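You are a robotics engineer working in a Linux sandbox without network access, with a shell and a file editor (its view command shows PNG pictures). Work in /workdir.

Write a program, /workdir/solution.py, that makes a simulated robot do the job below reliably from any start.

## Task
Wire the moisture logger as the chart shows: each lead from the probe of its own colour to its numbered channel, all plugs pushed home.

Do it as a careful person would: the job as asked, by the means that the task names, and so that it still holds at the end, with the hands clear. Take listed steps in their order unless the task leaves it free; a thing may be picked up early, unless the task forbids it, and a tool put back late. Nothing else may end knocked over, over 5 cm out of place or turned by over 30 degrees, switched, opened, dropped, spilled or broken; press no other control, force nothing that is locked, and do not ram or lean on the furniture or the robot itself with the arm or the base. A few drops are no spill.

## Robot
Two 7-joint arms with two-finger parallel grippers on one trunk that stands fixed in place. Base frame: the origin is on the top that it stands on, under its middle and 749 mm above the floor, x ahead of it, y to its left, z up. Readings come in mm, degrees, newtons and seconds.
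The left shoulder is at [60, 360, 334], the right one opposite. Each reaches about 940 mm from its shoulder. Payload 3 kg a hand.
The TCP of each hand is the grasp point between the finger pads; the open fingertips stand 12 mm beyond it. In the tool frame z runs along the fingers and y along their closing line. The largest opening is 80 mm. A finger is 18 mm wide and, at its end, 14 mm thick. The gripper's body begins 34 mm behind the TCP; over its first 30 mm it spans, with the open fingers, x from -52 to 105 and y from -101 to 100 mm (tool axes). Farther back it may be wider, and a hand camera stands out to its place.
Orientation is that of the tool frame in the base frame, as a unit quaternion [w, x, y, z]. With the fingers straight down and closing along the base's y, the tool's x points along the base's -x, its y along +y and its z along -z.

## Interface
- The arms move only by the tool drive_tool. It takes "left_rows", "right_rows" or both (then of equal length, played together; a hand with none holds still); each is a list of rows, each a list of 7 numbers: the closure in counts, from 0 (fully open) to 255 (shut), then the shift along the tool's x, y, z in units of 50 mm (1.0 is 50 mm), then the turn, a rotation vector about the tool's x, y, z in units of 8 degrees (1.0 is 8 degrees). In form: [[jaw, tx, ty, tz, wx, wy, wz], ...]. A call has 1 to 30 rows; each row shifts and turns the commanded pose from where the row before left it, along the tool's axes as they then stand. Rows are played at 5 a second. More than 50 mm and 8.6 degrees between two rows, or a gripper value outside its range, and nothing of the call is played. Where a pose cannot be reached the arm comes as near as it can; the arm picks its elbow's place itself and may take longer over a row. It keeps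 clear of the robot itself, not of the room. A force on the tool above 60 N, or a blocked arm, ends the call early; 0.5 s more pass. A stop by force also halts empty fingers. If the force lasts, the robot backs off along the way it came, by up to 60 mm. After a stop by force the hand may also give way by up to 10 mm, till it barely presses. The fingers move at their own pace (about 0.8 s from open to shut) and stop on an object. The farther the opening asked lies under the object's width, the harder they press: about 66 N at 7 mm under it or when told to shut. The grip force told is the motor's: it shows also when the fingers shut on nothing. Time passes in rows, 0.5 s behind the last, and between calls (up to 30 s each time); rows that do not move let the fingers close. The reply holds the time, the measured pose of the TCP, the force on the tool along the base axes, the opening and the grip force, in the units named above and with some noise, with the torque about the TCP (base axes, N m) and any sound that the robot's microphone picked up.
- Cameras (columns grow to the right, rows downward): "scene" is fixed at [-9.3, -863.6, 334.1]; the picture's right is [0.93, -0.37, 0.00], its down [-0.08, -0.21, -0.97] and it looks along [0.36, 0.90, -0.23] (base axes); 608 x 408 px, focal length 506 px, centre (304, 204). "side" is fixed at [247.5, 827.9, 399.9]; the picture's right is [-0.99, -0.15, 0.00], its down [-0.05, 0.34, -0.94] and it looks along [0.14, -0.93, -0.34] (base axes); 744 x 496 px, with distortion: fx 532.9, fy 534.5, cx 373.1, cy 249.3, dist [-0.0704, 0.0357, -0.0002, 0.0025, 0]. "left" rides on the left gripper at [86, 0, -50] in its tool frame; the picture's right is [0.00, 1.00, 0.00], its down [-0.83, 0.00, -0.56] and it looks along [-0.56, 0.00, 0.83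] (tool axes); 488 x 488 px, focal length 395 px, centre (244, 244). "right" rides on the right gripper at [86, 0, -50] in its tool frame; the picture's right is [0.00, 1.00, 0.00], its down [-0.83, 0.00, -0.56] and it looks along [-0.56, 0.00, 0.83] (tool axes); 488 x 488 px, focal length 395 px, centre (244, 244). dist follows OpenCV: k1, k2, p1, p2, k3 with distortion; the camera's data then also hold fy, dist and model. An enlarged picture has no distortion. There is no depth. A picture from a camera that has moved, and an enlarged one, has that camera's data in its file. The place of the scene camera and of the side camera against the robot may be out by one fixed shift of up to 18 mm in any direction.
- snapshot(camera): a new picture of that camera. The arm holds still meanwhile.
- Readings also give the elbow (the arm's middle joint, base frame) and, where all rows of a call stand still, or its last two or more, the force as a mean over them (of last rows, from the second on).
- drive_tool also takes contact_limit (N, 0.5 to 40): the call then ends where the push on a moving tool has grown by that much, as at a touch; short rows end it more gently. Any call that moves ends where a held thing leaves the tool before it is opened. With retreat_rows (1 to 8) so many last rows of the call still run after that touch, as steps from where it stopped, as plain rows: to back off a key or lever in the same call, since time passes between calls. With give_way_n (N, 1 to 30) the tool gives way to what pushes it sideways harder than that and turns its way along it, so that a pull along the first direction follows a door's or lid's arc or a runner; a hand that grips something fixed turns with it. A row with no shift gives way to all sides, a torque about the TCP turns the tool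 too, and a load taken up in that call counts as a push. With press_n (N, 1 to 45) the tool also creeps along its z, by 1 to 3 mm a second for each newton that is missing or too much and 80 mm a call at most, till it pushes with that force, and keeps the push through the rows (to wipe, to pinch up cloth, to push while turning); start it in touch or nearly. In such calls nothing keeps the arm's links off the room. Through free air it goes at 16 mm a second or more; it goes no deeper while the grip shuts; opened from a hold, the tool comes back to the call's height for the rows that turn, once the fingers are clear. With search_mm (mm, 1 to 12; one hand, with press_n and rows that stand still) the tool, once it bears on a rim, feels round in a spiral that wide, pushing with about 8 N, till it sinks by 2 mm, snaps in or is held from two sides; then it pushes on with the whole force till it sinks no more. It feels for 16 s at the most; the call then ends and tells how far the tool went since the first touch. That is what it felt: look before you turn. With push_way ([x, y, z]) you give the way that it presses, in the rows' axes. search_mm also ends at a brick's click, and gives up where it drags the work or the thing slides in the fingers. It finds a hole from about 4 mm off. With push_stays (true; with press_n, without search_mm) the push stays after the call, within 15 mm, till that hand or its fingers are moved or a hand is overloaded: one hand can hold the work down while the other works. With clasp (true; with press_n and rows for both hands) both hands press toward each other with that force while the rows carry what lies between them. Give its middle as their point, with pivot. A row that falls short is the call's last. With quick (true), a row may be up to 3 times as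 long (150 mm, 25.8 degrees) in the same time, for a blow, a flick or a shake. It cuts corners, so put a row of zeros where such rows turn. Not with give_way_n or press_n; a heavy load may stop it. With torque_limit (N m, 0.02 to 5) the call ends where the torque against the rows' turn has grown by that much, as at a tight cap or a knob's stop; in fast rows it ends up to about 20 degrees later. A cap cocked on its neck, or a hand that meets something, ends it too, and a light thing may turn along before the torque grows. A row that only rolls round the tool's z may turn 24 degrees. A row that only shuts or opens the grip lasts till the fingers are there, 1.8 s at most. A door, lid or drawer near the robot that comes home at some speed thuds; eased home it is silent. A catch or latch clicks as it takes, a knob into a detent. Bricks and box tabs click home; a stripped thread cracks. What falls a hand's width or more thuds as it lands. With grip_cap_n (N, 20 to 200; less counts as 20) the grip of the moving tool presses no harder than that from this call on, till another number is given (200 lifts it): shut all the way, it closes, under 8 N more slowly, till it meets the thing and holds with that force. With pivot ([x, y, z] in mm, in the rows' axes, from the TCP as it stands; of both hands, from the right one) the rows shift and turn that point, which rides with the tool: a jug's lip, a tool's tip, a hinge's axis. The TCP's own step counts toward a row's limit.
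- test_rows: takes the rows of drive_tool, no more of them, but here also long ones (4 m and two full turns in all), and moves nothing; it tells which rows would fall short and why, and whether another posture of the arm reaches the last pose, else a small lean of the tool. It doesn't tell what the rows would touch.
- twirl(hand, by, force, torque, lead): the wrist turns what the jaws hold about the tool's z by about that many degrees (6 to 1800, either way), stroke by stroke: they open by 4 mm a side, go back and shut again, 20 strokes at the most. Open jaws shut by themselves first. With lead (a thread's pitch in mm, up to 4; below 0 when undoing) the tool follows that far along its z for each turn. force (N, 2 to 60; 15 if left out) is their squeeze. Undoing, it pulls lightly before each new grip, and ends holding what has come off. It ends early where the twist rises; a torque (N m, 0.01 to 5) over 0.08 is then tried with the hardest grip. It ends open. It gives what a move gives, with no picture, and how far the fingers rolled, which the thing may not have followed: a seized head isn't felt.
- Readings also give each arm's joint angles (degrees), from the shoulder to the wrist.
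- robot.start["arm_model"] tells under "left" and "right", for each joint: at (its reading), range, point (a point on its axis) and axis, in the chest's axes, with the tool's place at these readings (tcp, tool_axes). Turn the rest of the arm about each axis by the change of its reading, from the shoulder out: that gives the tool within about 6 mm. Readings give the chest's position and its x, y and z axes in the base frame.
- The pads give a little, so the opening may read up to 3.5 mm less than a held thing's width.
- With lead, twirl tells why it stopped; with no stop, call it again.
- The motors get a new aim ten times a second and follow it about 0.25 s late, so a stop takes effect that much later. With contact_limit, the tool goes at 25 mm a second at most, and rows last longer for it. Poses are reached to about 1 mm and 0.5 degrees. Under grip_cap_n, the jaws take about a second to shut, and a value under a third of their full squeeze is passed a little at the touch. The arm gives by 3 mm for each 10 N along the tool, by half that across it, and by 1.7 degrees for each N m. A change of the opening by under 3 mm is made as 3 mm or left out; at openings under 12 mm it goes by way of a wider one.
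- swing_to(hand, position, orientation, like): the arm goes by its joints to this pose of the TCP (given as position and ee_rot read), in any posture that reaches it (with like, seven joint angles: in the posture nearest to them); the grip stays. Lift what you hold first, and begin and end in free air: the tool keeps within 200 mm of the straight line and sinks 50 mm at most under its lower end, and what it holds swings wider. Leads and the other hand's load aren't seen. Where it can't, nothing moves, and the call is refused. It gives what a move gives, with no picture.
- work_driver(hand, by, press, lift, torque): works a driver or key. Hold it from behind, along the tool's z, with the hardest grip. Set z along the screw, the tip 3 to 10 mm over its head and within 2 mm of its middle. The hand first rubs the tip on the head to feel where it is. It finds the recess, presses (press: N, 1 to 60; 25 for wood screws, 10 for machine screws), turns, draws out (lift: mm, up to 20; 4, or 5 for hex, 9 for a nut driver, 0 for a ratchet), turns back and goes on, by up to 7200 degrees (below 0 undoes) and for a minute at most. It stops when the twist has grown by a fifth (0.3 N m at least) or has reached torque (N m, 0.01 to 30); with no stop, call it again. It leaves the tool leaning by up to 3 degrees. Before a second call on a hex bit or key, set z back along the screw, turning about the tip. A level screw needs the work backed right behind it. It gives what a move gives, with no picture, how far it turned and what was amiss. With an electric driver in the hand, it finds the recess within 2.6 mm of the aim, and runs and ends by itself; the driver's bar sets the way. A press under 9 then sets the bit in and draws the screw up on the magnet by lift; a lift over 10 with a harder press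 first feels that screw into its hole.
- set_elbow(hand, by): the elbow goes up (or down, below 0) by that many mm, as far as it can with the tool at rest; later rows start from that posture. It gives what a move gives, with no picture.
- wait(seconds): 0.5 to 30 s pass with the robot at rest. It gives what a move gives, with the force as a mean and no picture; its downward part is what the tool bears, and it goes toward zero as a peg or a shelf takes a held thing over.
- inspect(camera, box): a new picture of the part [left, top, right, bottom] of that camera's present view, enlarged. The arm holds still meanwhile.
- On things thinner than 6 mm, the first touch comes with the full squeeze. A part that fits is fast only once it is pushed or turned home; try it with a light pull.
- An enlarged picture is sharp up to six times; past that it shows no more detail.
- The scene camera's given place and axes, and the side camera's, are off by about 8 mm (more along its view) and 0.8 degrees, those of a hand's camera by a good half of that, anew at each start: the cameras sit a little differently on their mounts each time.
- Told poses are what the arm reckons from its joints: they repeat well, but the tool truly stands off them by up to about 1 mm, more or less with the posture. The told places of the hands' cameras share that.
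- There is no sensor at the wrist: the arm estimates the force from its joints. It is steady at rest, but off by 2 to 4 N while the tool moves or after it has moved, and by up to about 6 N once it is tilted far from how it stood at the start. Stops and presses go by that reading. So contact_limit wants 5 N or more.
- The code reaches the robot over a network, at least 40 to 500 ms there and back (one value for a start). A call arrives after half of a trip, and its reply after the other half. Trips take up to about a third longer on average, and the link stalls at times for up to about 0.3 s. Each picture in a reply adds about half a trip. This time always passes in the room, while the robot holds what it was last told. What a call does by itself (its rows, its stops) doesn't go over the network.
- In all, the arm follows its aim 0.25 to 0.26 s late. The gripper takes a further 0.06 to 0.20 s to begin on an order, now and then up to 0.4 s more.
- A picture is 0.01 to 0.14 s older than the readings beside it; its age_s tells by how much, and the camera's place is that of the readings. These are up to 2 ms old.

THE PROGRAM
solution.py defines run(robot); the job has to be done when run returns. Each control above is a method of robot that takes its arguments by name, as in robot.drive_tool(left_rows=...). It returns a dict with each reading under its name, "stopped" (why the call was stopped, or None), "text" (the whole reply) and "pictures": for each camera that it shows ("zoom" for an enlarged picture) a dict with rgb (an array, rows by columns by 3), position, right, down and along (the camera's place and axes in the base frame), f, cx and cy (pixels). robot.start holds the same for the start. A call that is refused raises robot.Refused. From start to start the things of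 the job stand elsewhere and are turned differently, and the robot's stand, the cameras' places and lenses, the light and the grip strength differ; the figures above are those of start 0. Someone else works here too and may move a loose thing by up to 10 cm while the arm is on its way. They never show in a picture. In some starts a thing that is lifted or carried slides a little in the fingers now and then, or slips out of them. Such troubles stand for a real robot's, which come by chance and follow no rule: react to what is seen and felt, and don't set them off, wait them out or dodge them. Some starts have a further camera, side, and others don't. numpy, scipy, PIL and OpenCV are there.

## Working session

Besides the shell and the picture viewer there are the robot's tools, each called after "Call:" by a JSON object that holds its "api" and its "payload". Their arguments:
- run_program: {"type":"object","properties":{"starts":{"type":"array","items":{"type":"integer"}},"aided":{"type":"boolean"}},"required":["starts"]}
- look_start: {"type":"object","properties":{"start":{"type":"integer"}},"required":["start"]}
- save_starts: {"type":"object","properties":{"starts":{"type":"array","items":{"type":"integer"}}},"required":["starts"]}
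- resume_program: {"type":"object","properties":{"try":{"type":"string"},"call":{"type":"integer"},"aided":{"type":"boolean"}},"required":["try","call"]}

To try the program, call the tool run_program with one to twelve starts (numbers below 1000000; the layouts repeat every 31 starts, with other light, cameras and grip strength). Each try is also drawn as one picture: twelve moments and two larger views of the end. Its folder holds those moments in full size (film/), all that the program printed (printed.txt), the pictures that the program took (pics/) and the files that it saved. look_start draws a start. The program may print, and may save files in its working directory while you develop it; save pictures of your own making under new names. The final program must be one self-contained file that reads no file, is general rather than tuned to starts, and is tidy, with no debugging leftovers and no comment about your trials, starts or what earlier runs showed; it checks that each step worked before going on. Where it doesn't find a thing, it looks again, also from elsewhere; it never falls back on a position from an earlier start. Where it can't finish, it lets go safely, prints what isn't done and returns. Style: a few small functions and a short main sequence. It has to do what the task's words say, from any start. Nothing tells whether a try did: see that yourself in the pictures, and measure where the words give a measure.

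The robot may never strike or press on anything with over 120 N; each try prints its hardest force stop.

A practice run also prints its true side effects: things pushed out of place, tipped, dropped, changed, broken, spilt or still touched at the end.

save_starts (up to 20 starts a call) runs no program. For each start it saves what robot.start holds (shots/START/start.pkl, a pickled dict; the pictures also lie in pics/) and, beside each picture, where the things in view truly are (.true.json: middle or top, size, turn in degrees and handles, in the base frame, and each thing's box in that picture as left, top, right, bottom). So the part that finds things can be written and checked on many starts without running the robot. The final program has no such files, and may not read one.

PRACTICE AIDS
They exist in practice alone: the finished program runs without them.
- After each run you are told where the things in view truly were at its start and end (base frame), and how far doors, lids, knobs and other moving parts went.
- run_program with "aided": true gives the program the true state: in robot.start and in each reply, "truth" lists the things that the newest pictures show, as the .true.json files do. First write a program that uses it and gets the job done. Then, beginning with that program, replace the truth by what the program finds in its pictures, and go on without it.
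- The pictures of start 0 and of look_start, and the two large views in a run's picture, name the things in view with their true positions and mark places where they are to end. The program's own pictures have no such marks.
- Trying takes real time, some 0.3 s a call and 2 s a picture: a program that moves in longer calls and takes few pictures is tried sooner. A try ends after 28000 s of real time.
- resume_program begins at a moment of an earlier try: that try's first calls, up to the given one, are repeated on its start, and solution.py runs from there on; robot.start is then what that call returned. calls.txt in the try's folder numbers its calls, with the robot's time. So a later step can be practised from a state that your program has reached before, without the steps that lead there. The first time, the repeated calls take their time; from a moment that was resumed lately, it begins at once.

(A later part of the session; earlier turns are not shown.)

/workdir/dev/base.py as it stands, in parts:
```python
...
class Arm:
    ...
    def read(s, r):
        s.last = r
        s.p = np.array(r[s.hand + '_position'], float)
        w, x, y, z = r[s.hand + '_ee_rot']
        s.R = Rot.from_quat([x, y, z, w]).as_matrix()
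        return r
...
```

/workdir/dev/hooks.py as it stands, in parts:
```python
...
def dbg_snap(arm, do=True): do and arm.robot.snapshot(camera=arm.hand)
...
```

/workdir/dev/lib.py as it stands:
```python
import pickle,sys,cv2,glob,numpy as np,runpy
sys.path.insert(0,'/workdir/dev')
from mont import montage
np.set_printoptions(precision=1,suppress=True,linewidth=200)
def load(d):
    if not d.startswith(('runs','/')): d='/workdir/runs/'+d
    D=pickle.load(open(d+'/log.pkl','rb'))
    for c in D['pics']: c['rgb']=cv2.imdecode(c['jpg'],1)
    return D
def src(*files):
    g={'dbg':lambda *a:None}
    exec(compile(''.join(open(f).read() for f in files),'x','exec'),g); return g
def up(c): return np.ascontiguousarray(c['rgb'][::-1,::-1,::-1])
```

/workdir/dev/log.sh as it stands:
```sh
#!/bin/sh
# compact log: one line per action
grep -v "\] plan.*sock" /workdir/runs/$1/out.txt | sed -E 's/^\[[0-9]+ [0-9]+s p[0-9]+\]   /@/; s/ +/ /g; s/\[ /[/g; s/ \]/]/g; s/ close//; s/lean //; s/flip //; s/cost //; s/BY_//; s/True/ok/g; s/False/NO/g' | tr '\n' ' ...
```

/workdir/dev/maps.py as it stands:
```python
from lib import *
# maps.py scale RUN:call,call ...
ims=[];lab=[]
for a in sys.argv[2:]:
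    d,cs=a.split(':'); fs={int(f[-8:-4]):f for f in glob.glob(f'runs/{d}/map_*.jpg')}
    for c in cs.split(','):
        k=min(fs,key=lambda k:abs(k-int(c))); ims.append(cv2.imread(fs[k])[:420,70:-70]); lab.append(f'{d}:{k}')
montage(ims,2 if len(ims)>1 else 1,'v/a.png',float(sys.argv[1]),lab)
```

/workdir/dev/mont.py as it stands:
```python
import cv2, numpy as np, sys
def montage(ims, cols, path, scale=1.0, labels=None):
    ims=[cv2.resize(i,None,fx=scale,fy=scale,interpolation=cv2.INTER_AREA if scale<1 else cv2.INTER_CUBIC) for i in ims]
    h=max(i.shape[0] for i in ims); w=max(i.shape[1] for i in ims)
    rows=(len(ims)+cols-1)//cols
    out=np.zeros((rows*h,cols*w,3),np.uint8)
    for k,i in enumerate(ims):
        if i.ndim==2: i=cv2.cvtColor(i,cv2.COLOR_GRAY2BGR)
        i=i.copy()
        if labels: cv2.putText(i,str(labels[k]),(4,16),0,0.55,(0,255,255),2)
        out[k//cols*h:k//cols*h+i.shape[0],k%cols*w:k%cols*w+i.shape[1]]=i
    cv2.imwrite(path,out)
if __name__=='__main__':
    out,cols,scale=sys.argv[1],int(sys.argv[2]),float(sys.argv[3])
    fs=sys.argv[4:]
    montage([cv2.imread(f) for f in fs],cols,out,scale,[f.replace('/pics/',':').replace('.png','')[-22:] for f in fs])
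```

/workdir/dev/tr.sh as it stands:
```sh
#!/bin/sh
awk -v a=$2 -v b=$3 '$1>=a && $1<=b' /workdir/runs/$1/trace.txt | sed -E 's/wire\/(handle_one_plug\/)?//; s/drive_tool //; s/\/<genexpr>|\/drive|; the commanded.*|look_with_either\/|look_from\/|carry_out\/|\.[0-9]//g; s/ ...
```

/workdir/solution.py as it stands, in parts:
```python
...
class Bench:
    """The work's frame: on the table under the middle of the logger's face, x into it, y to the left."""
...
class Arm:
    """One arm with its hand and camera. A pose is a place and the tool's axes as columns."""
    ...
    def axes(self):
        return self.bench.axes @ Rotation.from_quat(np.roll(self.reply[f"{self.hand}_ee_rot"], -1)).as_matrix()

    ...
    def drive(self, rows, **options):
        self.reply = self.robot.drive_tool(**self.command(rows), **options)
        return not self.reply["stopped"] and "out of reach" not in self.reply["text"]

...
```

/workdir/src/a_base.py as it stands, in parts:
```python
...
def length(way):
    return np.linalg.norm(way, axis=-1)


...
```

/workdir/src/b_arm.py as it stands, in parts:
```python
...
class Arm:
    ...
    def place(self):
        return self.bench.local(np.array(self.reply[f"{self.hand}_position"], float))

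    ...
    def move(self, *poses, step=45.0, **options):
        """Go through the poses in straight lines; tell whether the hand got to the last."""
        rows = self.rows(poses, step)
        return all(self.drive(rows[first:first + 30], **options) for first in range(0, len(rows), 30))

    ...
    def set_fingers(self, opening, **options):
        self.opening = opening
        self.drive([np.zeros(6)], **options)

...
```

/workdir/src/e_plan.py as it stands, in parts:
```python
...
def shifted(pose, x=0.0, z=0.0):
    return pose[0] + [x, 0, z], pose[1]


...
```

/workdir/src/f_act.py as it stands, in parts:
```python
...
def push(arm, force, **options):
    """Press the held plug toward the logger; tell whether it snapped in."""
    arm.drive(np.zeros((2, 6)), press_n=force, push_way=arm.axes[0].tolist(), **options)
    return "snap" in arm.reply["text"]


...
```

```bash
cd /workdir && sh dev/log.sh 015_start12 | grep green | cut -c1-200 | head -8; sh dev/log.sh 015_start11 | grep -E "black|white" | cut -c1-200 | tail -6;  python3 dev/maps.py 0.8 015_start12:175,225,277,303,340,365 015_start11:655,680
```

```text
[145 270s p29] 2 10 green (-41,239,130) ENDS right 34 180 3.6 -> (-205,160) sock 221 took [0.6 -0.6 -2.6] 34.6 laid ok [0. -0.6 -1.] 34.6
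[170 328s p34] 2 10 green (-73,-247,-114) ENDS right 0 0 2.5 -> (-145,-290) sock -72 took [0.5 -0.4 1.7] 32.8 laid ok [0. 0.5 -0.6] 32.8
[196 385s p39] 2 10 green (-149,-296,-66) ENDS left 0 180 2.6 -> (-190,-320) sock -72 took [-0.4 0.5 1.6] 32.8 laid ok [-0.1 -0.5 -0.9] 32.8
[251 515s p50] 3 9 green (-196,-349,-74) SIDES left 16 0 3.5 -> (-145,-320) sock -72 took [-0.5 -0.9 0.5] 13.0 laid ok [0.2 1.1 -1.1] 13.0
[276 569s p55] 3 9 green (-149,-317,-42) CORD 45 left 0 0 3.6 -> (-202,-244) sock -72 took [-0.5 0.2 0.3] 3.1 laid NO [0.2 -0.6 12.6] 3.1
[303 626s p61] 3 9 green (-161,-273,-21) FIRM left 8 180 1.7 -> (-65,-72) sock -72 took [-0.2 -0.3 0.5] 12.7 push [-22.9 -1.1 3.3] NO push [-21.3 -1.8 2.8] NO back from [-61.8 -72.7 56.8] laid ok [-0.
[338 737s p69] 3 9 green (-204,141,120) FIRM right 8 0 0.3 -> (-59,221) sock 221 took [-0.1 0.5 0.6] 12.5 push [-8.2 -0.1 0.2] NO push [1.9 -0.5 -0.1] ok
Not done: the green lead is not in its channel.
[575 1166s p113] 7 5 white (-173,-51,-138) FIRM right 0 180 0.8 -> (-59,-310) sock -310 took [-0.3 0.6 0.6] 12.6 push [0.9 0.1 -0.5] ok
[630 1299s p123] 9 3 white (-138,107,101) ENDS left 0 0 2.8 -> (-175,70) sock 24 took [0.3 -0.1 1.5] 32.8 laid ok [0.5 -0.1 -0.8] 32.8
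[657 1353s p128] 9 3 black (-330,297,82) FIRM right 0 0 0.6 -> (-59,-400) sock -400 took [0.1 0.6 0.6] 12.5 push [10.6 0.2 -0.3] ok
[684 1438s p133] 10 2 white (-162,107,70) SIDES right 0 0 3.2 -> (-205,70) sock 24 took [-0. -0.1 4.3] 12.6 laid ok [0.8 0.9 -0.2] 12.6
[710 1490s p138] 10 2 white (-178,107,54) FIRM left 8 180 0.3 -> (-59,24) sock 24 took [-0.6 0. 0.4] 12.6 push [0.3 -0. 0.3] ok
Not done: the black lead is not in its channel.
```

View /workdir/v/a.png

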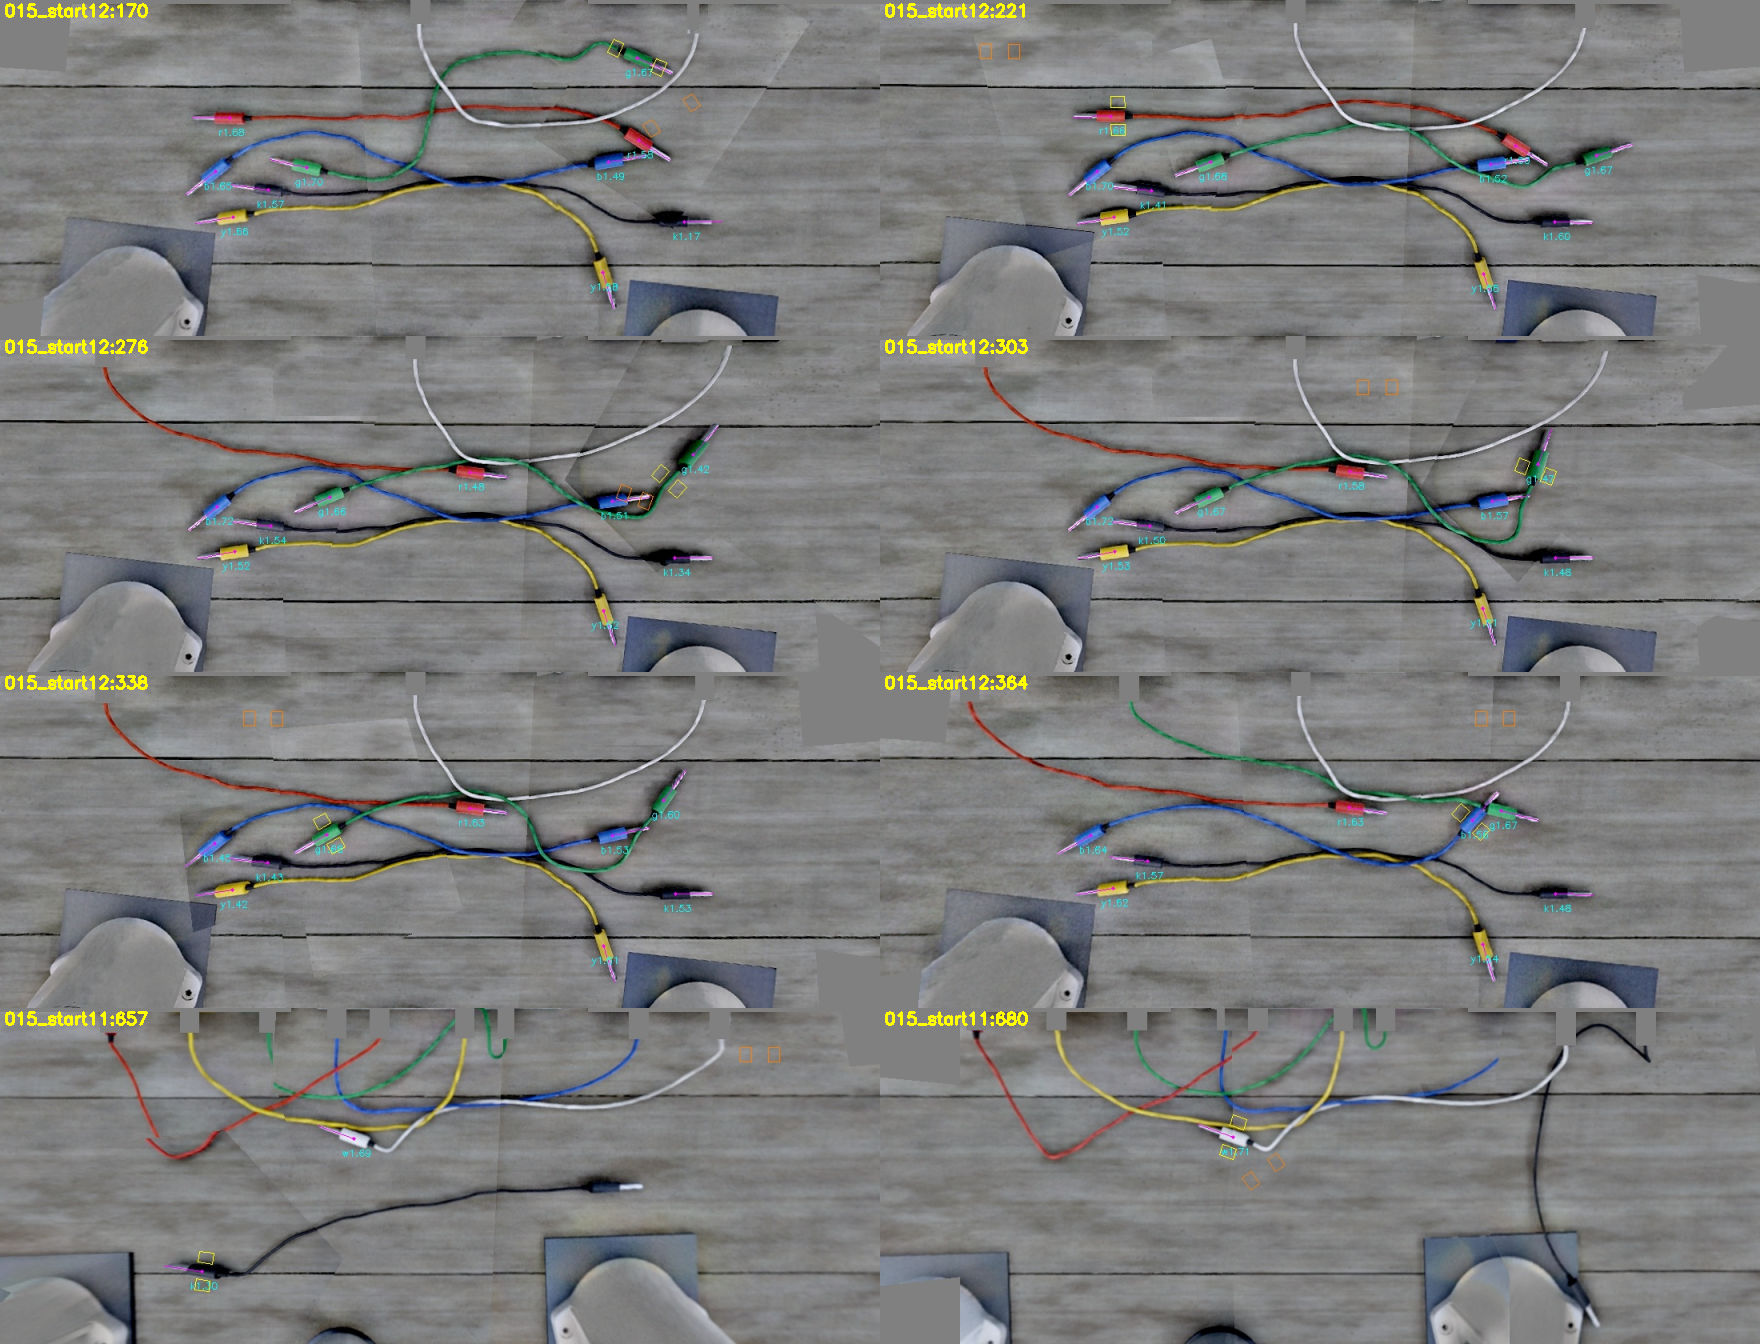

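```bash
cd /workdir && cat > dev/mkexp.py <<'E'
from lib import *
# mkexp.py RUN body.py : solution.py = src + fixed calibration of RUN + body (defines exp(L,R))
D=pickle.load(open(f'runs/{sys.argv[1]}/log.pkl','rb')); S=pickle.load(open('shots/0/start.pkl','rb'))
s=''.join(open(f).read() for f in sorted(glob.glob('src/*.py')))+open(sys.argv[2]).read()+f'''
def run(robot):
    robot.start.setdefault("arm_model",{ {h:{'point':[list(map(float,S['arm_model'][h]['point'][0]))]} for h in ('left','right')} })
    bench=Bench({D['bench'][0].tolist()},{D['bench'][1]}); L,R=Arm(robot,"left",bench),Arm(robot,"right",bench); L.other,R.other=R,L
    L.mount,R.mount=np.array({D['mounts']['left'].tolist()}),np.array({D['mounts']['right'].tolist()})
    KEEP.update(bench=(bench.origin, bench.yaw), mounts=dict(left=L.mount,right=R.mount))
    exp(L,R)
SOCKETS=[Socket(c,y) for c,y in enumerate((400,310,220,-220,-310,-400))]+[Socket(c,y) for c,y in enumerate((72,-24,-72,120,24,-120))]
'''
open('solution.py','w').write(s+''.join(open(f'dev/{f}.py').read() for f in ('harness','draw','hooks')))
E
cat > /tmp/e.py <<'E'
def exp(L,R):
    R.opening=0
    for k in range(16):
        rows=R.rows([shifted((R.place,R.axes),x=1.5)],0.6)+[np.zeros(6)]*3
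        R.drive(rows); f=R.bench.axes@R.reply['right_ft_force']
        dbg(R.place,f,R.reply['right_torque'],R.reply['right_grip_force'],'snap' in R.reply['text'],R.reply['stopped'])
        if R.reply['stopped']: break
    for k in range(16):
        rows=R.rows([shifted((R.place,R.axes),x=-2)],0.7)+[np.zeros(6)]*3
        R.drive(rows); f=R.bench.axes@R.reply['right_ft_force']
        dbg(R.place,f,R.reply['stopped'])
E
python3 dev/mkexp.py 015_start0 /tmp/e.py; sed -n 150,153p runs/015_start0/calls.txt | cut -c1-120; sh dev/tr.sh 015_start11 230 236 130
```

```text
150 233.7 s drive_tool
151 243.8 s drive_tool
152 244.0 s snapshot
153 245.1 s drive_tool
230 408 snapshot None take/dbg_snap  pic 46
231 418 right move posit=[393,83,50] ft_fo=[0,-1,0] grip_=12 joint=[62,29,-8,128,-9,18,65]
232 419 right push_home/move posit=[393,83,51] ft_fo=[-0,0,1] grip_=12 joint=[61,29,-7,127,-8,19,64]
233 426 right push_home/push posit=[427,82,50] ft_fo=[0,-0,0] grip_=12 joint=[54,31,-4,122,-5,23,57] the right tool went since the
234 426 snapshot None push_home/dbg_snap  pic 47
235 428 right push_home/move posit=[426,82,49] ft_fo=[2,2,-2] grip_=12 joint=[57,31,-6,123,-7,20,60]
236 445 right push_home/push posit=[427,82,50] ft_fo=[-7,1,0] grip_=12 joint=[57,31,-7,125,-7,17,61] the right tool went since the
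```

Call:
{"api": "resume_program", "payload": {"try": "015_start0", "call": 151}}

```text
start 0: the program ran to its end; ended at 303 s after 32 calls; force stops 0; side effects: mp green lead a is still touched; picture: runs/017_start0/film.png
truly, at the start (base frame, mm): red lead middle [427.0, -109.0, -6.0]; red plug middle [367.0, 151.0, -2.0], turned -161.0 degrees; red plug middle [438.0, -373.0, -2.0], turned -9.0 degrees; yellow lead middle [198.0, -20.0, -6.0]; yellow plug middle [170.0, 243.0, -2.0], turned -171.0 degrees; yellow plug middle [249.0, -283.0, -2.0], turned 11.0 degrees; green lead middle [435.0, 76.0, -6.0]; green plug middle [367.0, 328.0, -2.0], turned -151.0 degrees; green plug middle [497.0, -183.0, -2.0], turned 17.0 degrees; blue lead middle [318.0, -96.0, -6.0]; blue plug middle [282.0, 169.0, -2.0], turned -172.0 degrees; blue plug middle [357.0, -361.0, -2.0], turned 8.0 degrees; white lead middle [352.0, -72.0, -4.0]; white plug middle [322.0, 176.0, -2.0], turned -24.0 degrees; white plug middle [429.0, -319.0, -2.0], turned -179.0 degrees; black lead middle [247.0, 12.0, -6.0]
truly, at the end (base frame, mm): red lead middle [427.0, -109.0, -6.0]; red plug middle [367.0, 151.0, -2.0], turned -161.0 degrees; red plug middle [438.0, -373.0, -2.0], turned -9.0 degrees; yellow lead middle [198.0, -20.0, -6.0]; yellow plug middle [170.0, 243.0, -2.0], turned -171.0 degrees; yellow plug middle [249.0, -283.0, -2.0], turned 11.0 degrees; green lead middle [371.0, 78.0, 6.0]; green plug middle [443.0, 237.0, 39.0], turned 97.0 degrees; green plug middle [486.0, -146.0, -2.0], turned 33.0 degrees; blue lead middle [318.0, -96.0, -6.0]; blue plug middle [281.0, 169.0, -2.0], turned -173.0 degrees; blue plug middle [357.0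, -361.0, -2.0], turned 8.0 degrees; white lead middle [352.0, -72.0, -4.0]; white plug middle [322.0, 176.0, -2.0], turned -24.0 degrees; white plug middle [429.0, -319.0, -2.0], turned -179.0 degrees; black lead middle [247.0, 12.0, -6.0]
```

```bash
cd /workdir && cat runs/017*/out.txt
```

```text
[1 246s p-1] [-34.5 220.5  55.3] [-6.  -3.   0.3] [-0.07, -0.29, -0.12] 65.7 False None
[2 248s p-1] [-34.5 220.4  55.4] [-9.5 -2.9  0.9] [-0.06, -0.28, -0.13] 66.4 False None
[3 249s p-1] [-34.4 220.6  55.4] [-13.3  -4.8   2.3] [-0.09, -0.31, -0.21] 66.2 False None
[4 251s p-1] [-34.4 220.8  55.4] [-17.1  -7.3   3.3] [-0.1, -0.33, -0.34] 65.7 False None
[5 253s p-1] [-34.4 220.8  55.4] [-21.   -7.2   3.9] [-0.08, -0.34, -0.34] 66.2 False None
[6 255s p-1] [-34.5 220.9  54.9] [-25.1  -9.8   6.7] [-0.14, -0.4, -0.46] 65.7 False None
[7 257s p-1] [-34.5 220.9  55. ] [-26.7  -9.2   5.4] [-0.14, -0.35, -0.48] 66.2 False None
[8 259s p-1] [-34.4 220.9  54.9] [-32.9 -12.    8.6] [-0.16, -0.48, -0.54] 65.8 False None
[9 261s p-1] [-34.4 220.9  54.8] [-36.8 -14.6  10.1] [-0.2, -0.48, -0.53] 66.0 False None
[10 262s p-1] [-34.3 221.   54.8] [-38.8 -14.   10.3] [-0.19, -0.52, -0.54] 66.0 False None
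[11 264s p-1] [-28.6 220.7  54.8] [-27.9  -9.3   7.7] [-0.17, -0.36, -0.43] 66.4 False None
[12 266s p-1] [-24.8 220.7  54.6] [-22.9  -8.6   6.9] [-0.14, -0.33, -0.35] 65.9 True None
[13 268s p-1] [-24.8 220.7  54.6] [-27.4 -10.3   8.2] [-0.16, -0.4, -0.38] 66.3 False None
[14 270s p-1] [-24.7 220.7  54.5] [-31.6 -12.7   9.4] [-0.15, -0.47, -0.39] 66.6 False None
[15 272s p-1] [-24.7 220.7  54.5] [-35.2 -15.4  10.7] [-0.15, -0.47, -0.41] 66.1 False None
[16 274s p-1] [-24.7 220.7  54.5] [-38.8 -14.7  11.2] [-0.16, -0.49, -0.44] 65.7 False None
[17 276s p-1] [-24.7 220.7  54.5] [-35.2 -15.3  10.8] None
[18 277s p-1] [-24.7 220.7  54.4] [-27.4 -10.5   8. ] None
[19 279s p-1] [-24.7 220.6  54.4] [-21.7  -8.3   6.4] None
[20 281s p-1] [-24.7 220.5  54.4] [-16.2  -6.3   4.9] None
[21 283s p-1] [-24.7 220.5  54.3] [-14.2  -6.3   4.8] None
[22 285s p-1] [-24.7 220.5  54.3] [-8.4 -4.2  3. ] None
[23 287s p-1] [-24.7 220.4  54.3] [-2.2 -1.7  2.5] None
[24 288s p-1] [-24.7 220.3  54.2] [3.8 0.7 1. ] None
[25 290s p-1] [-24.6 220.1  54.3] [10.1  3.4 -2.4] None
[26 292s p-1] [-24.6 220.   54.3] [15.9  5.5 -4.3] None
[27 294s p-1] [-24.7 219.8  54.3] [21.5  7.7 -5.9] None
[28 296s p-1] [-24.8 219.8  54.3] [27.1  9.7 -7.3] None
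[29 298s p-1] [-24.8 219.7  54.3] [30.4 11.7 -9. ] None
[30 300s p-1] [-24.8 219.7  54.3] [ 35.9  13.8 -10.2] None
[31 302s p-1] [-29.9 219.8  54.5] [29.  11.7 -6.6] None
[32 303s p-1] [-35.4 219.8  54.5] [19.4  7.1 -3.9] None
real 45 s, cpu 1 s
```

```bash
cd /workdir && cat > /tmp/e.py <<'E'
def st(R,*a):
    dbg(*a,R.place,R.bench.axes@R.reply[R.hand+'_ft_force'],R.reply[R.hand+'_grip_width'],'SNAP'*('snap' in R.reply['text']))
def ramp_push(R,n=9):
    for k in range(n):
        R.drive(R.rows([shifted((R.place,R.axes),x=3)],1.1)+[np.zeros(6)]*2); st(R)
        if length(np.array(R.reply[R.hand+'_ft_force']))>52: break
def exp(L,R):
    R.opening=0; st(R); A=R.axes; z=R.place[2]-2; y=R.place[1]
    mouth=np.array([0,y,48.]); T=Rotation.from_euler('y',-6,degrees=True).as_matrix()
    R.move((mouth+T@(R.place-mouth),T@A),step=2); st(R,'level')
    push(R,14); st(R,'push'); x=R.place[0]
    R.set_fingers(20.); dbg_snap(R)
    R.move((np.array([x-25,y,z]),A),step=10); st(R,'back'); dbg_snap(R)
    R.set_fingers(0.,grip_cap_n=20); st(R,'shut'); dbg_snap(R)
    ramp_push(R,12); dbg_snap(R)
E
python3 dev/mkexp.py 015_start6 /tmp/e.py; grep -B1 -A1 "push \[-14\|push \[-7\|push \[ *1[57]" runs/015_start11/out.txt | cut -c1-150;  grep -B3 "push \[-1[34]" runs/015_start11/out.txt | cut -c1-150
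```

```text
[320 627s p64]   push [-6.9 -0.6  0.6] False
[323 637s p65]   push [15.2 -0.5 -0.5] True
[336 654s p68] plan 2 10 green (-159,261,46) FIRM  right lean 8 flip 0 cost 0.1 -> (-59,220) sock 220
[422 834s p84] plan 4 8 yellow (-204,251,23) FIRM  right lean 0 flip 0 cost 0.0 -> (-59,310) sock 310
[426 841s p85]  close 4 8 yellow (-205,250,23) FIRM  right lean 0 flip 0 cost 0.9 -> (-65,310) sock 310
[433 856s p85]   took [-0.4  0.9  0.6] 12.5
[437 888s p86]   push [-13.5   0.5  -0.3] False
```

Call:
{"api": "resume_program", "payload": {"try": "015_start6", "call": 718}}

```text
start 6: the program ran to its end; ended at 1441 s after 17 calls; force stops 0; side effects: mp black lead b is still touched; picture: runs/018_start6/film.png
truly, at the start (base frame, mm): red lead middle [411.0, 81.0, -2.0]; red plug middle [365.0, 345.0, 2.0], turned 10.0 degrees; red plug middle [456.0, -183.0, 2.0], turned -171.0 degrees; yellow lead middle [172.0, -14.0, -2.0]; yellow plug middle [154.0, 219.0, 2.0], turned 135.0 degrees; yellow plug middle [166.0, -248.0, 2.0], turned -43.0 degrees; green lead middle [440.0, -27.0, -1.0]; green plug middle [456.0, 230.0, 2.0], turned -178.0 degrees; green plug middle [457.0, -292.0, 2.0], turned 4.0 degrees; blue lead middle [388.0, -158.0, -1.0]; blue plug middle [231.0, 22.0, 2.0], turned 70.0 degrees; blue plug middle [418.0, -414.0, 2.0], turned 179.0 degrees; white lead middle [386.0, 1.0, -2.0]; white plug middle [335.0, 261.0, 2.0], turned 24.0 degrees; white plug middle [380.0, -265.0, 2.0], turned 168.0 degrees; black lead middle [226.0, -121.0, -2.0]
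truly, at the end (base frame, mm): red lead middle [413.0, 216.0, 16.0]; red plug middle [466.0, 374.0, 43.0], turned -87.0 degrees; red plug middle [475.0, 46.0, 43.0], turned -89.0 degrees; yellow lead middle [256.0, 61.0, 9.0]; yellow plug middle [135.0, 279.0, 2.0], turned 172.0 degrees; yellow plug middle [477.0, -50.0, 43.0], turned 90.0 degrees; green lead middle [359.0, 67.0, 17.0]; green plug middle [471.0, 194.0, 43.0], turned 90.0 degrees; green plug middle [479.0, -98.0, 43.0], turned -88.0 degrees; blue lead middle [387.0, -87.0, 19.0]; blue plug middle [474.0, 94.0, 43.0], turned -88.0 degrees; blue plug middle [483.0, -246.0, 43.0], turned -88.0 degrees; white lead middle [374.0, -170.0, 13.0]; white plug middle [476.0, -2.0, 43.0], turned -88.0 degrees; white plug middle [485.0, -336.0, 43.0], turned -90.0 degrees; black lead middle [386.0, -249.0, 16.0]
```

```bash
cd /workdir && cat runs/018*/out.txt
```

```text
[0 0s p-1] [ -41.3 -400.1   56. ] [0.5 1.  0.5] 12.4 
[1 1423s p-1] level [ -41.9 -399.9   51.6] [1.2 0.3 1.9] 12.4 
[2 1424s p-1] push [ -33.7 -400.    52. ] [-3.1 -0.1  3.2] 12.4 
[5 1426s p0] back [ -58.5 -399.9   54.9] [ 1.3 -0.4  1.4] 20.4 
[7 1429s p1] shut [ -58.4 -399.5   54.7] [ 1.1 -0.   1.6] 6.2 
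[9 1430s p2] [ -58.4 -399.8   54.2] [-4.6 -0.9  3.2] 6.2 
[10 1432s p2] [ -57.5 -399.9   54.1] [-12.5  -0.2   6.6] 6.2 
[11 1433s p2] [ -57.4 -399.9   54. ] [-17.6   1.4   8.8] 6.0 
[12 1435s p2] [ -55.3 -399.9   54.5] [-22.   -0.5   9.7] 6.2 
[13 1437s p2] [ -55.2 -399.9   54.4] [-30.8  -1.1  13.1] 6.2 
[14 1438s p2] [ -54.5 -399.8   54. ] [-34.5   0.9  11.8] 6.4 
[15 1440s p2] [ -53.2 -399.8   53.8] [-40.7   0.2  14.3] 6.8 
[16 1441s p2] [ -53.1 -399.8   53.9] [-50.4  -0.3  17.9] 6.8 
real 22 s, cpu 1 s
```

```bash
cd /workdir && cat > /tmp/e0.py <<'E'
def F(R): return R.bench.axes@R.reply[R.hand+'_ft_force']
def st(R,*a):
    dbg(*a,R.place,F(R),(R.bench.axes@R.reply[R.hand+'_torque']*100).round(),R.reply[R.hand+'_grip_width'],'SNAP'*('snap' in R.reply['text']))
def ramp_push(R,n=9):
    f0=F(R)
    for k in range(n):
        d=np.r_[2.5,0.2*(F(R)-f0)[1:]]
        R.drive(R.rows([(R.place+d,R.axes)],1.5)+[np.zeros(6)]*3); st(R)
        if -F(R)[0]>50 or 'snap' in R.reply['text']: break
E
cat /tmp/e0.py > /tmp/e.py; cat >> /tmp/e.py <<'E'
def exp(L,R):
    R.opening=0; st(R); A=R.axes; z=R.place[2]-2; y=R.place[1]
    mouth=np.array([0,y,48.]); T=Rotation.from_euler('y',-6,degrees=True).as_matrix()
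    R.move((mouth+T@(R.place-mouth),T@A),step=2); st(R,'level')
    push(R,14,search_mm=3); st(R,'push'); x=R.place[0]
    R.set_fingers(20.); dbg_snap(R)
    R.move((np.array([x-25,y,z]),A),step=10); st(R,'back'); dbg_snap(R)
    R.set_fingers(0.,grip_cap_n=200); st(R,'shut'); dbg_snap(R)
    ramp_push(R,16); dbg_snap(R)
E
python3 dev/mkexp.py 015_start6 /tmp/e.py
```

```text
(no output)
```

Call:
{"api": "resume_program", "payload": {"try": "015_start6", "call": 718}}

```text
start 6: the program ran to its end; ended at 1441 s after 15 calls; force stops 0; side effects: mp black lead b is still touched; mp black lead is still touched; picture: runs/019_start6/film.png
truly, at the start (base frame, mm): red lead middle [411.0, 81.0, -2.0]; red plug middle [365.0, 345.0, 2.0], turned 10.0 degrees; red plug middle [456.0, -183.0, 2.0], turned -171.0 degrees; yellow lead middle [172.0, -14.0, -2.0]; yellow plug middle [154.0, 219.0, 2.0], turned 135.0 degrees; yellow plug middle [166.0, -248.0, 2.0], turned -43.0 degrees; green lead middle [440.0, -27.0, -1.0]; green plug middle [456.0, 230.0, 2.0], turned -178.0 degrees; green plug middle [457.0, -292.0, 2.0], turned 4.0 degrees; blue lead middle [388.0, -158.0, -1.0]; blue plug middle [231.0, 22.0, 2.0], turned 70.0 degrees; blue plug middle [418.0, -414.0, 2.0], turned 179.0 degrees; white lead middle [386.0, 1.0, -2.0]; white plug middle [335.0, 261.0, 2.0], turned 24.0 degrees; white plug middle [380.0, -265.0, 2.0], turned 168.0 degrees; black lead middle [226.0, -121.0, -2.0]
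truly, at the end (base frame, mm): red lead middle [413.0, 216.0, 16.0]; red plug middle [466.0, 374.0, 43.0], turned -87.0 degrees; red plug middle [475.0, 46.0, 43.0], turned -89.0 degrees; yellow lead middle [256.0, 61.0, 9.0]; yellow plug middle [135.0, 279.0, 2.0], turned 172.0 degrees; yellow plug middle [477.0, -50.0, 43.0], turned 90.0 degrees; green lead middle [359.0, 67.0, 17.0]; green plug middle [471.0, 194.0, 43.0], turned 90.0 degrees; green plug middle [479.0, -98.0, 43.0], turned -88.0 degrees; blue lead middle [387.0, -87.0, 19.0]; blue plug middle [474.0, 94.0, 43.0], turned -88.0 degrees; blue plug middle [483.0, -246.0, 43.0], turned -88.0 degrees; white lead middle [374.0, -170.0, 13.0]; white plug middle [476.0, -2.0, 43.0], turned -88.0 degrees; white plug middle [485.0, -336.0, 43.0], turned -90.0 degrees; black lead middle [390.0, -249.0, 17.0]
```

```bash
cd /workdir && cat runs/019*/out.txt; cat /tmp/e0.py > /tmp/e.py; cat >> /tmp/e.py <<'E'
def exp(L,R):
    R.opening=0; st(R)
    ramp_push(R,16); dbg_snap(R)
    for k in range(22):
        R.drive(R.rows([shifted((R.place,R.axes),x=-2.5)],1.5)+[np.zeros(6)]*2); k>7 and st(R)
E
python3 dev/mkexp.py 015_start11 /tmp/e.py
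```

```text
[0 0s p-1] [ -41.3 -400.1   56. ] [0.5 1.  0.5] [-8.  0. -7.] 12.4 
[1 1423s p-1] level [ -42.  -399.7   51.9] [1.2 0.3 1.2] [16. 21. 18.] 12.4 
[2 1428s p-1] push [ -28.2 -400.1   51.9] [-0.8  0.3  1. ] [18. 20.  8.] 12.4 
[5 1430s p0] back [ -54.  -400.4   54.4] [ 1.1 -1.1  1.9] [50. 24.  9.] 20.4 
[7 1431s p1] shut [ -53.7 -400.6   54.4] [ 1.5 -1.4  1.8] [52. 23.  6.] 5.6 
[9 1433s p2] [ -53.6 -400.3   54. ] [-4.8 -1.5  3.2] [52. 16.  3.] 5.6 
[10 1434s p2] [ -53.3 -400.4   53. ] [-12.8  -1.4   4.9] [27. 14. 11.] 5.6 
[11 1436s p2] [ -51.6 -400.    53. ] [-12.9  -1.1   2.3] [22. 30. 10.] 5.6 
[12 1438s p2] [ -48.9 -400.1   53.2] [-13.7  -1.1   2.6] [22. 28. 10.] 5.6 
[13 1439s p2] [ -47.  -399.8   53.1] [-14.1  -0.9   2.8] [17. 16. 22.] 5.6 
[14 1441s p2] [ -44.9 -400.1   53.3] [-15.   -0.9   2.7] [18. 17.  3.] 5.6 SNAP
real 31 s, cpu 0 s
```

Call:
{"api": "resume_program", "payload": {"try": "015_start11", "call": 320}}

```text
start 11: the program ran to its end; ended at 687 s after 39 calls; force stops 0; side effects: mp blue lead a is still touched; picture: runs/020_start11/film.png
truly, at the start (base frame, mm): red lead middle [401.0, -17.0, -1.0]; red plug middle [406.0, 251.0, 3.0], turned -1.0 degrees; red plug middle [395.0, -285.0, 3.0], turned 178.0 degrees; yellow lead middle [181.0, -10.0, 0.0]; yellow plug middle [305.0, 210.0, 3.0], turned 173.0 degrees; yellow plug middle [157.0, -258.0, 3.0], turned 24.0 degrees; green lead middle [422.0, -135.0, -1.0]; green plug middle [438.0, 132.0, 3.0], turned -178.0 degrees; green plug middle [381.0, -399.0, 3.0], turned -12.0 degrees; blue lead middle [316.0, -138.0, 0.0]; blue plug middle [326.0, 115.0, 3.0], turned -147.0 degrees; blue plug middle [268.0, -395.0, 3.0], turned 3.0 degrees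; white lead middle [340.0, -54.0, -1.0]; white plug middle [350.0, 214.0, 3.0], turned -2.0 degrees; white plug middle [329.0, -322.0, 3.0], turned 177.0 degrees; black lead middle [192.0, -81.0, -1.0]
truly, at the end (base frame, mm): red lead middle [299.0, 113.0, 13.0]; red plug middle [458.0, 261.0, 44.0], turned -91.0 degrees; red plug middle [294.0, -137.0, 4.0], turned -155.0 degrees; yellow lead middle [142.0, -5.0, 0.0]; yellow plug middle [264.0, 184.0, 3.0], turned 130.0 degrees; yellow plug middle [158.0, -260.0, 3.0], turned 20.0 degrees; green lead middle [257.0, -28.0, 2.0]; green plug middle [310.0, 135.0, 3.0], turned 134.0 degrees; green plug middle [227.0, -116.0, 3.0], turned 146.0 degrees; blue lead middle [327.0, -149.0, 7.0]; blue plug middle [442.0, -18.0, 44.0], turned -99.0 degrees; blue plug middle [255.0, -392.0, 3.0], turned 160.0 degrees; white lead middle [359.0, 47.0, 2.0]; white plug middle [346.0, 261.0, 3.0], turned 42.0 degrees; white plug middle [249.0, -165.0, 3.0], turned -171.0 degrees; black lead middle [192.0, -81.0, -1.0]
```

```bash
cd /workdir && cat runs/020*/out.txt
```

```text
[0 0s p-1] [ -59.8 -170.   727.8] [ 0.2 -0.3  0.8] [18. -5. -7.] 80.0 
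[1 629s p-1] [ -57.1 -170.1  728. ] [-0.3  0.1 -0.1] [  6. -15.  -7.] 0.0 
[2 630s p-1] [ -55.  -169.8  727.7] [-0.6  0.3  0.3] [  5. -19.  -6.] 0.0 
[3 632s p-1] [ -52.8 -169.4  727.6] [-0.3  0.5  0.1] [  8. -13.   0.] 0.0 
[4 634s p-1] [ -50.1 -170.1  727.4] [-0.4  0.1  0.2] [  7. -12.   1.] 0.0 
[5 636s p-1] [ -47.6 -169.7  727.1] [-0.3  1.   0.8] [-10.  -7.   8.] 0.0 
[6 637s p-1] [ -45.1 -169.4  726.9] [-0.9  0.8 -0.2] [ -0. -17.   4.] 0.0 
[7 639s p-1] [ -42.7 -169.2  727. ] [-0.1  0.5  0.1] [ -5. -10.   9.] 0.0 
[8 640s p-1] [ -40.5 -169.1  726.9] [-0.8  0.6  1. ] [ 2. -9.  9.] 0.0 
[9 642s p-1] [ -38.2 -168.7  726.7] [-0.7  0.8  0. ] [-2. -8. 11.] 0.0 
[10 644s p-1] [ -35.8 -168.1  726.3] [-0.2  0.6  0.5] [ 4. -2.  7.] 0.0 
[11 646s p-1] [ -32.9 -168.4  726.6] [-0.9 -0.4  0.5] [  7. -19.  -2.] 0.0 
[12 647s p-1] [ -30.8 -168.9  726.6] [-0.6  0.1  0.8] [ -0. -16.   2.] 0.0 
[13 649s p-1] [ -28.2 -168.4  726.7] [0.5 0.6 1. ] [-10.  -8.   3.] 0.0 
[14 651s p-1] [ -25.8 -168.3  726.4] [-0.4 -1.1  0.7] [ 12. -16.  11.] 0.0 
[15 652s p-1] [ -23.2 -169.3  726.7] [-0.1  0.8  1. ] [-14.  -7.  11.] 0.0 
[16 654s p-1] [ -21.  -168.9  726.8] [-0.6  0.5  1.2] [-11. -15.  13.] 0.0 
[26 668s p0] [ -42.6 -168.9  726.1] [0.2 1.  0.8] [24.  8. 12.] 0.0 
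[27 669s p0] [ -44.8 -169.2  726.1] [-0.2  0.6  1.1] [30.  7.  8.] 0.0 
[28 670s p0] [ -47.4 -169.5  726.9] [ 0.2  1.  -0.1] [24. 17.  6.] 0.0 
[29 672s p0] [ -49.9 -168.9  726.6] [-1.1  0.9  1. ] [ 15. -11.   5.] 0.0 
[30 674s p0] [ -52.5 -169.2  726.4] [0.5 0.9 0.6] [9. 2. 9.] 0.0 
[31 675s p0] [ -54.9 -169.5  726.6] [-0.5  0.8 -0.2] [ 4.  2. 11.] 0.0 
[32 676s p0] [ -57.1 -170.   726.3] [0.6 0.5 0.7] [17. 13. 13.] 0.0 
[33 678s p0] [ -59.4 -169.2  726.2] [0.5 0.3 0.2] [17. 10.  7.] 0.0 
[34 679s p0] [ -62.  -169.6  726.5] [-0.9  0.2  0.7] [18. -9.  4.] 0.0 
[35 681s p0] [ -64.5 -169.8  726.5] [-0.2 -0.2 -0.5] [17. -0. 11.] 0.0 
[36 682s p0] [ -67.1 -170.2  726.3] [0.5 0.2 1.4] [7. 9. 8.] 0.0 
[37 684s p0] [ -69.2 -169.6  726.2] [-0.   1.3  1.3] [-1. -1.  7.] 0.0 
[38 685s p0] [ -71.8 -169.8  726.2] [0.8 0.4 1. ] [ 8. 12. 11.] 0.0 
[39 687s p0] [ -74.2 -170.1  726.2] [1.3 0.3 0.5] [ 7. 17. 12.] 0.0 
real 42 s, cpu 1 s
```

```bash
cd /workdir && sed -i 's/^def exp(L,R):/def exp(L,R):\n    R=min(L,R,key=lambda a:a.place[2])/; s/range(22)/range(0)/' /tmp/e.py; python3 dev/mkexp.py 015_start11 /tmp/e.py
```

```text
(no output)
```

Call:
{"api": "resume_program", "payload": {"try": "015_start11", "call": 320}}

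```text
start 11: the program ran to its end; ended at 637 s after 7 calls; force stops 0; side effects: mp blue lead a is still touched; picture: runs/021_start11/film.png
truly, at the start (base frame, mm): red lead middle [401.0, -17.0, -1.0]; red plug middle [406.0, 251.0, 3.0], turned -1.0 degrees; red plug middle [395.0, -285.0, 3.0], turned 178.0 degrees; yellow lead middle [181.0, -10.0, 0.0]; yellow plug middle [305.0, 210.0, 3.0], turned 173.0 degrees; yellow plug middle [157.0, -258.0, 3.0], turned 24.0 degrees; green lead middle [422.0, -135.0, -1.0]; green plug middle [438.0, 132.0, 3.0], turned -178.0 degrees; green plug middle [381.0, -399.0, 3.0], turned -12.0 degrees; blue lead middle [316.0, -138.0, 0.0]; blue plug middle [326.0, 115.0, 3.0], turned -147.0 degrees; blue plug middle [268.0, -395.0, 3.0], turned 3.0 degrees; white lead middle [340.0, -54.0, -1.0]; white plug middle [350.0, 214.0, 3.0], turned -2.0 degrees; white plug middle [329.0, -322.0, 3.0], turned 177.0 degrees; black lead middle [192.0, -81.0, -1.0]
truly, at the end (base frame, mm): red lead middle [299.0, 113.0, 13.0]; red plug middle [458.0, 261.0, 44.0], turned -91.0 degrees; red plug middle [294.0, -137.0, 4.0], turned -155.0 degrees; yellow lead middle [142.0, -5.0, 0.0]; yellow plug middle [264.0, 184.0, 3.0], turned 130.0 degrees; yellow plug middle [158.0, -260.0, 3.0], turned 20.0 degrees; green lead middle [257.0, -28.0, 2.0]; green plug middle [310.0, 135.0, 3.0], turned 134.0 degrees; green plug middle [227.0, -116.0, 3.0], turned 146.0 degrees; blue lead middle [329.0, -150.0, 7.0]; blue plug middle [449.0, -19.0, 44.0], turned -101.0 degrees; blue plug middle [255.0, -392.0, 3.0], turned 159.0 degrees; white lead middle [359.0, 47.0, 2.0]; white plug middle [346.0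, 261.0, 3.0], turned 42.0 degrees; white plug middle [248.0, -165.0, 3.0], turned -171.0 degrees; black lead middle [192.0, -81.0, -1.0]
```

```bash
cd /workdir && cat runs/021*/out.txt; python3 dev/mkexp.py 015_start0 /tmp/e.py
```

```text
[0 0s p-1] [-32.5 119.6  56.1] [-0.2 -0.9  0. ] [  1. -31.   2.] 12.6 
[1 629s p-1] [-32.5 119.5  56.1] [-6.9  2.1  2. ] [  3. -37.  12.] 12.6 
[2 630s p-1] [-32.5 119.6  56.2] [-13.1   0.3   2.2] [  4. -39.  13.] 12.6 
[3 632s p-1] [-32.4 119.7  56.2] [-18.4  -0.3   1.1] [  5. -28.   3.] 12.6 
[4 634s p-1] [-30.4 119.5  56. ] [-18.4   1.3   1.2] [ -6. -12.  14.] 12.6 
[5 636s p-1] [-29.  119.8  56.1] [-21.4  -0.6   0. ] [  3. -17.  14.] 12.6 
[6 637s p-1] [-26.  119.6  56.1] [-21.1  -0.6   0.6] [  1. -25.  11.] 12.6 SNAP
real 14 s, cpu 0 s
```

Call:
{"api": "resume_program", "payload": {"try": "015_start0", "call": 151}}

```text
start 0: the program ran to its end; ended at 262 s after 12 calls; force stops 0; side effects: mp green lead a is still touched; picture: runs/022_start0/film.png
truly, at the start (base frame, mm): red lead middle [427.0, -109.0, -6.0]; red plug middle [367.0, 151.0, -2.0], turned -161.0 degrees; red plug middle [438.0, -373.0, -2.0], turned -9.0 degrees; yellow lead middle [198.0, -20.0, -6.0]; yellow plug middle [170.0, 243.0, -2.0], turned -171.0 degrees; yellow plug middle [249.0, -283.0, -2.0], turned 11.0 degrees; green lead middle [435.0, 76.0, -6.0]; green plug middle [367.0, 328.0, -2.0], turned -151.0 degrees; green plug middle [497.0, -183.0, -2.0], turned 17.0 degrees; blue lead middle [318.0, -96.0, -6.0]; blue plug middle [282.0, 169.0, -2.0], turned -172.0 degrees; blue plug middle [357.0, -361.0, -2.0], turned 8.0 degrees; white lead middle [352.0, -72.0, -4.0]; white plug middle [322.0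, 176.0, -2.0], turned -24.0 degrees; white plug middle [429.0, -319.0, -2.0], turned -179.0 degrees; black lead middle [247.0, 12.0, -6.0]
truly, at the end (base frame, mm): red lead middle [427.0, -109.0, -6.0]; red plug middle [367.0, 151.0, -2.0], turned -161.0 degrees; red plug middle [438.0, -373.0, -2.0], turned -9.0 degrees; yellow lead middle [198.0, -20.0, -6.0]; yellow plug middle [170.0, 243.0, -2.0], turned -171.0 degrees; yellow plug middle [249.0, -283.0, -2.0], turned 11.0 degrees; green lead middle [374.0, 79.0, 6.0]; green plug middle [454.0, 239.0, 40.0], turned 98.0 degrees; green plug middle [486.0, -146.0, -2.0], turned 33.0 degrees; blue lead middle [318.0, -96.0, -6.0]; blue plug middle [281.0, 169.0, -2.0], turned -173.0 degrees; blue plug middle [357.0, -361.0, -2.0], turned 8.0 degrees; white lead middle [352.0, -72.0, -4.0]; white plug middle [322.0, 176.0, -2.0], turned -24.0 degrees; white plug middle [429.0, -319.0, -2.0], turned -179.0 degrees; black lead middle [247.0, 12.0, -6.0]
```

```bash
cd /workdir && cat runs/022*/out.txt
```

```text
[0 0s p-1] [-34.5 220.3  55.4] [-2.2 -1.  -0.4] [ -7. -20.  -3.] 12.5 
[1 246s p-1] [-34.5 220.4  55.3] [-7.4 -3.   0.9] [-10. -29. -13.] 12.5 
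[2 247s p-1] [-34.4 220.6  55.4] [-13.   -5.    2.2] [-12. -30. -22.] 12.5 
[3 249s p-1] [-34.5 220.4  55.5] [-18.9  -4.    1. ] [ -9. -68. -18.] 12.5 
[4 250s p-1] [-34.4 220.3  55.5] [-25.9  -4.8   3.4] [-16. -20. -19.] 12.5 
[5 252s p-1] [-34.2 220.4  55.6] [-28.1  -4.7   1.7] [-14. -14. -24.] 12.5 
[6 254s p-1] [-34.  220.3  55.6] [-35.3  -4.4   2.8] [-10. -57. -33.] 12.5 
[7 256s p-1] [-33.8 220.2  55.5] [-39.9  -5.7   2.3] [ -7. -52. -40.] 12.5 
[8 257s p-1] [-30.1 220.1  55.4] [-34.2  -2.1   0.7] [ -9. -26. -22.] 12.5 
[9 259s p-1] [-29.9 220.2  55.4] [-38.3  -1.8  -0.1] [-11. -37. -41.] 12.5 
[10 260s p-1] [-28.1 220.2  55.3] [-42.5  -2.7   0.3] [-19. -62. -34.] 12.5 
[11 262s p-1] [-24.5 220.3  55.2] [-38.5  -0.9  -1.3] [ -4. -12. -19.] 12.5 SNAP
real 19 s, cpu 0 s
```

```bash
cd /workdir && sh dev/tr.sh 015_start2 666 675 260 | sed 's/joint=\S*//' ; cat > /tmp/a.py <<'E'
import sys; sys.path.insert(0,'/workdir/dev')
from lib import *
D=load('015_start2'); P=D['pics']
sel=[c for c in P if c['tag']=='end'][1:2]+[c for c in P if 655<c['call']<690][:5]+[c for c in P if 924<c['call']<934][:2]
montage([up(c) for c in sel],4,'v/a.png',0.85,[str(c['call']) for c in sel])
E
python3 /tmp/a.py
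```

```text
666 1252 left take/set_fingers posit=[267,-73,9] ft_fo=[0,-1,0] grip_=12 
667 1252 snapshot None take/dbg_snap  pic 132
668 1266 left move posit=[421,-162,50] ft_fo=[-2,-1,-1] grip_=12 
669 1266 left push_home/move posit=[421,-162,49] ft_fo=[-2,0,-1] grip_=12 
670 1284 left push_home/push posit=[435,-157,50] ft_fo=[-9,0,-2] grip_=12  the left tool went since the first touch: [4, 6, 1]
671 1284 snapshot None push_home/dbg_snap  pic 133
672 1285 left push_home/move posit=[436,-162,51] ft_fo=[-10,5,0] grip_=12 
673 1302 left push_home/push posit=[445,-158,48] ft_fo=[-10,-1,-2] grip_=12  the left tool went since the first touch: [9, 3, -3]
674 1302 snapshot None push_home/dbg_snap  pic 134
675 1304 left push_home/move posit=[426,-156,51] ft_fo=[0,1,-0] grip_=12 
```

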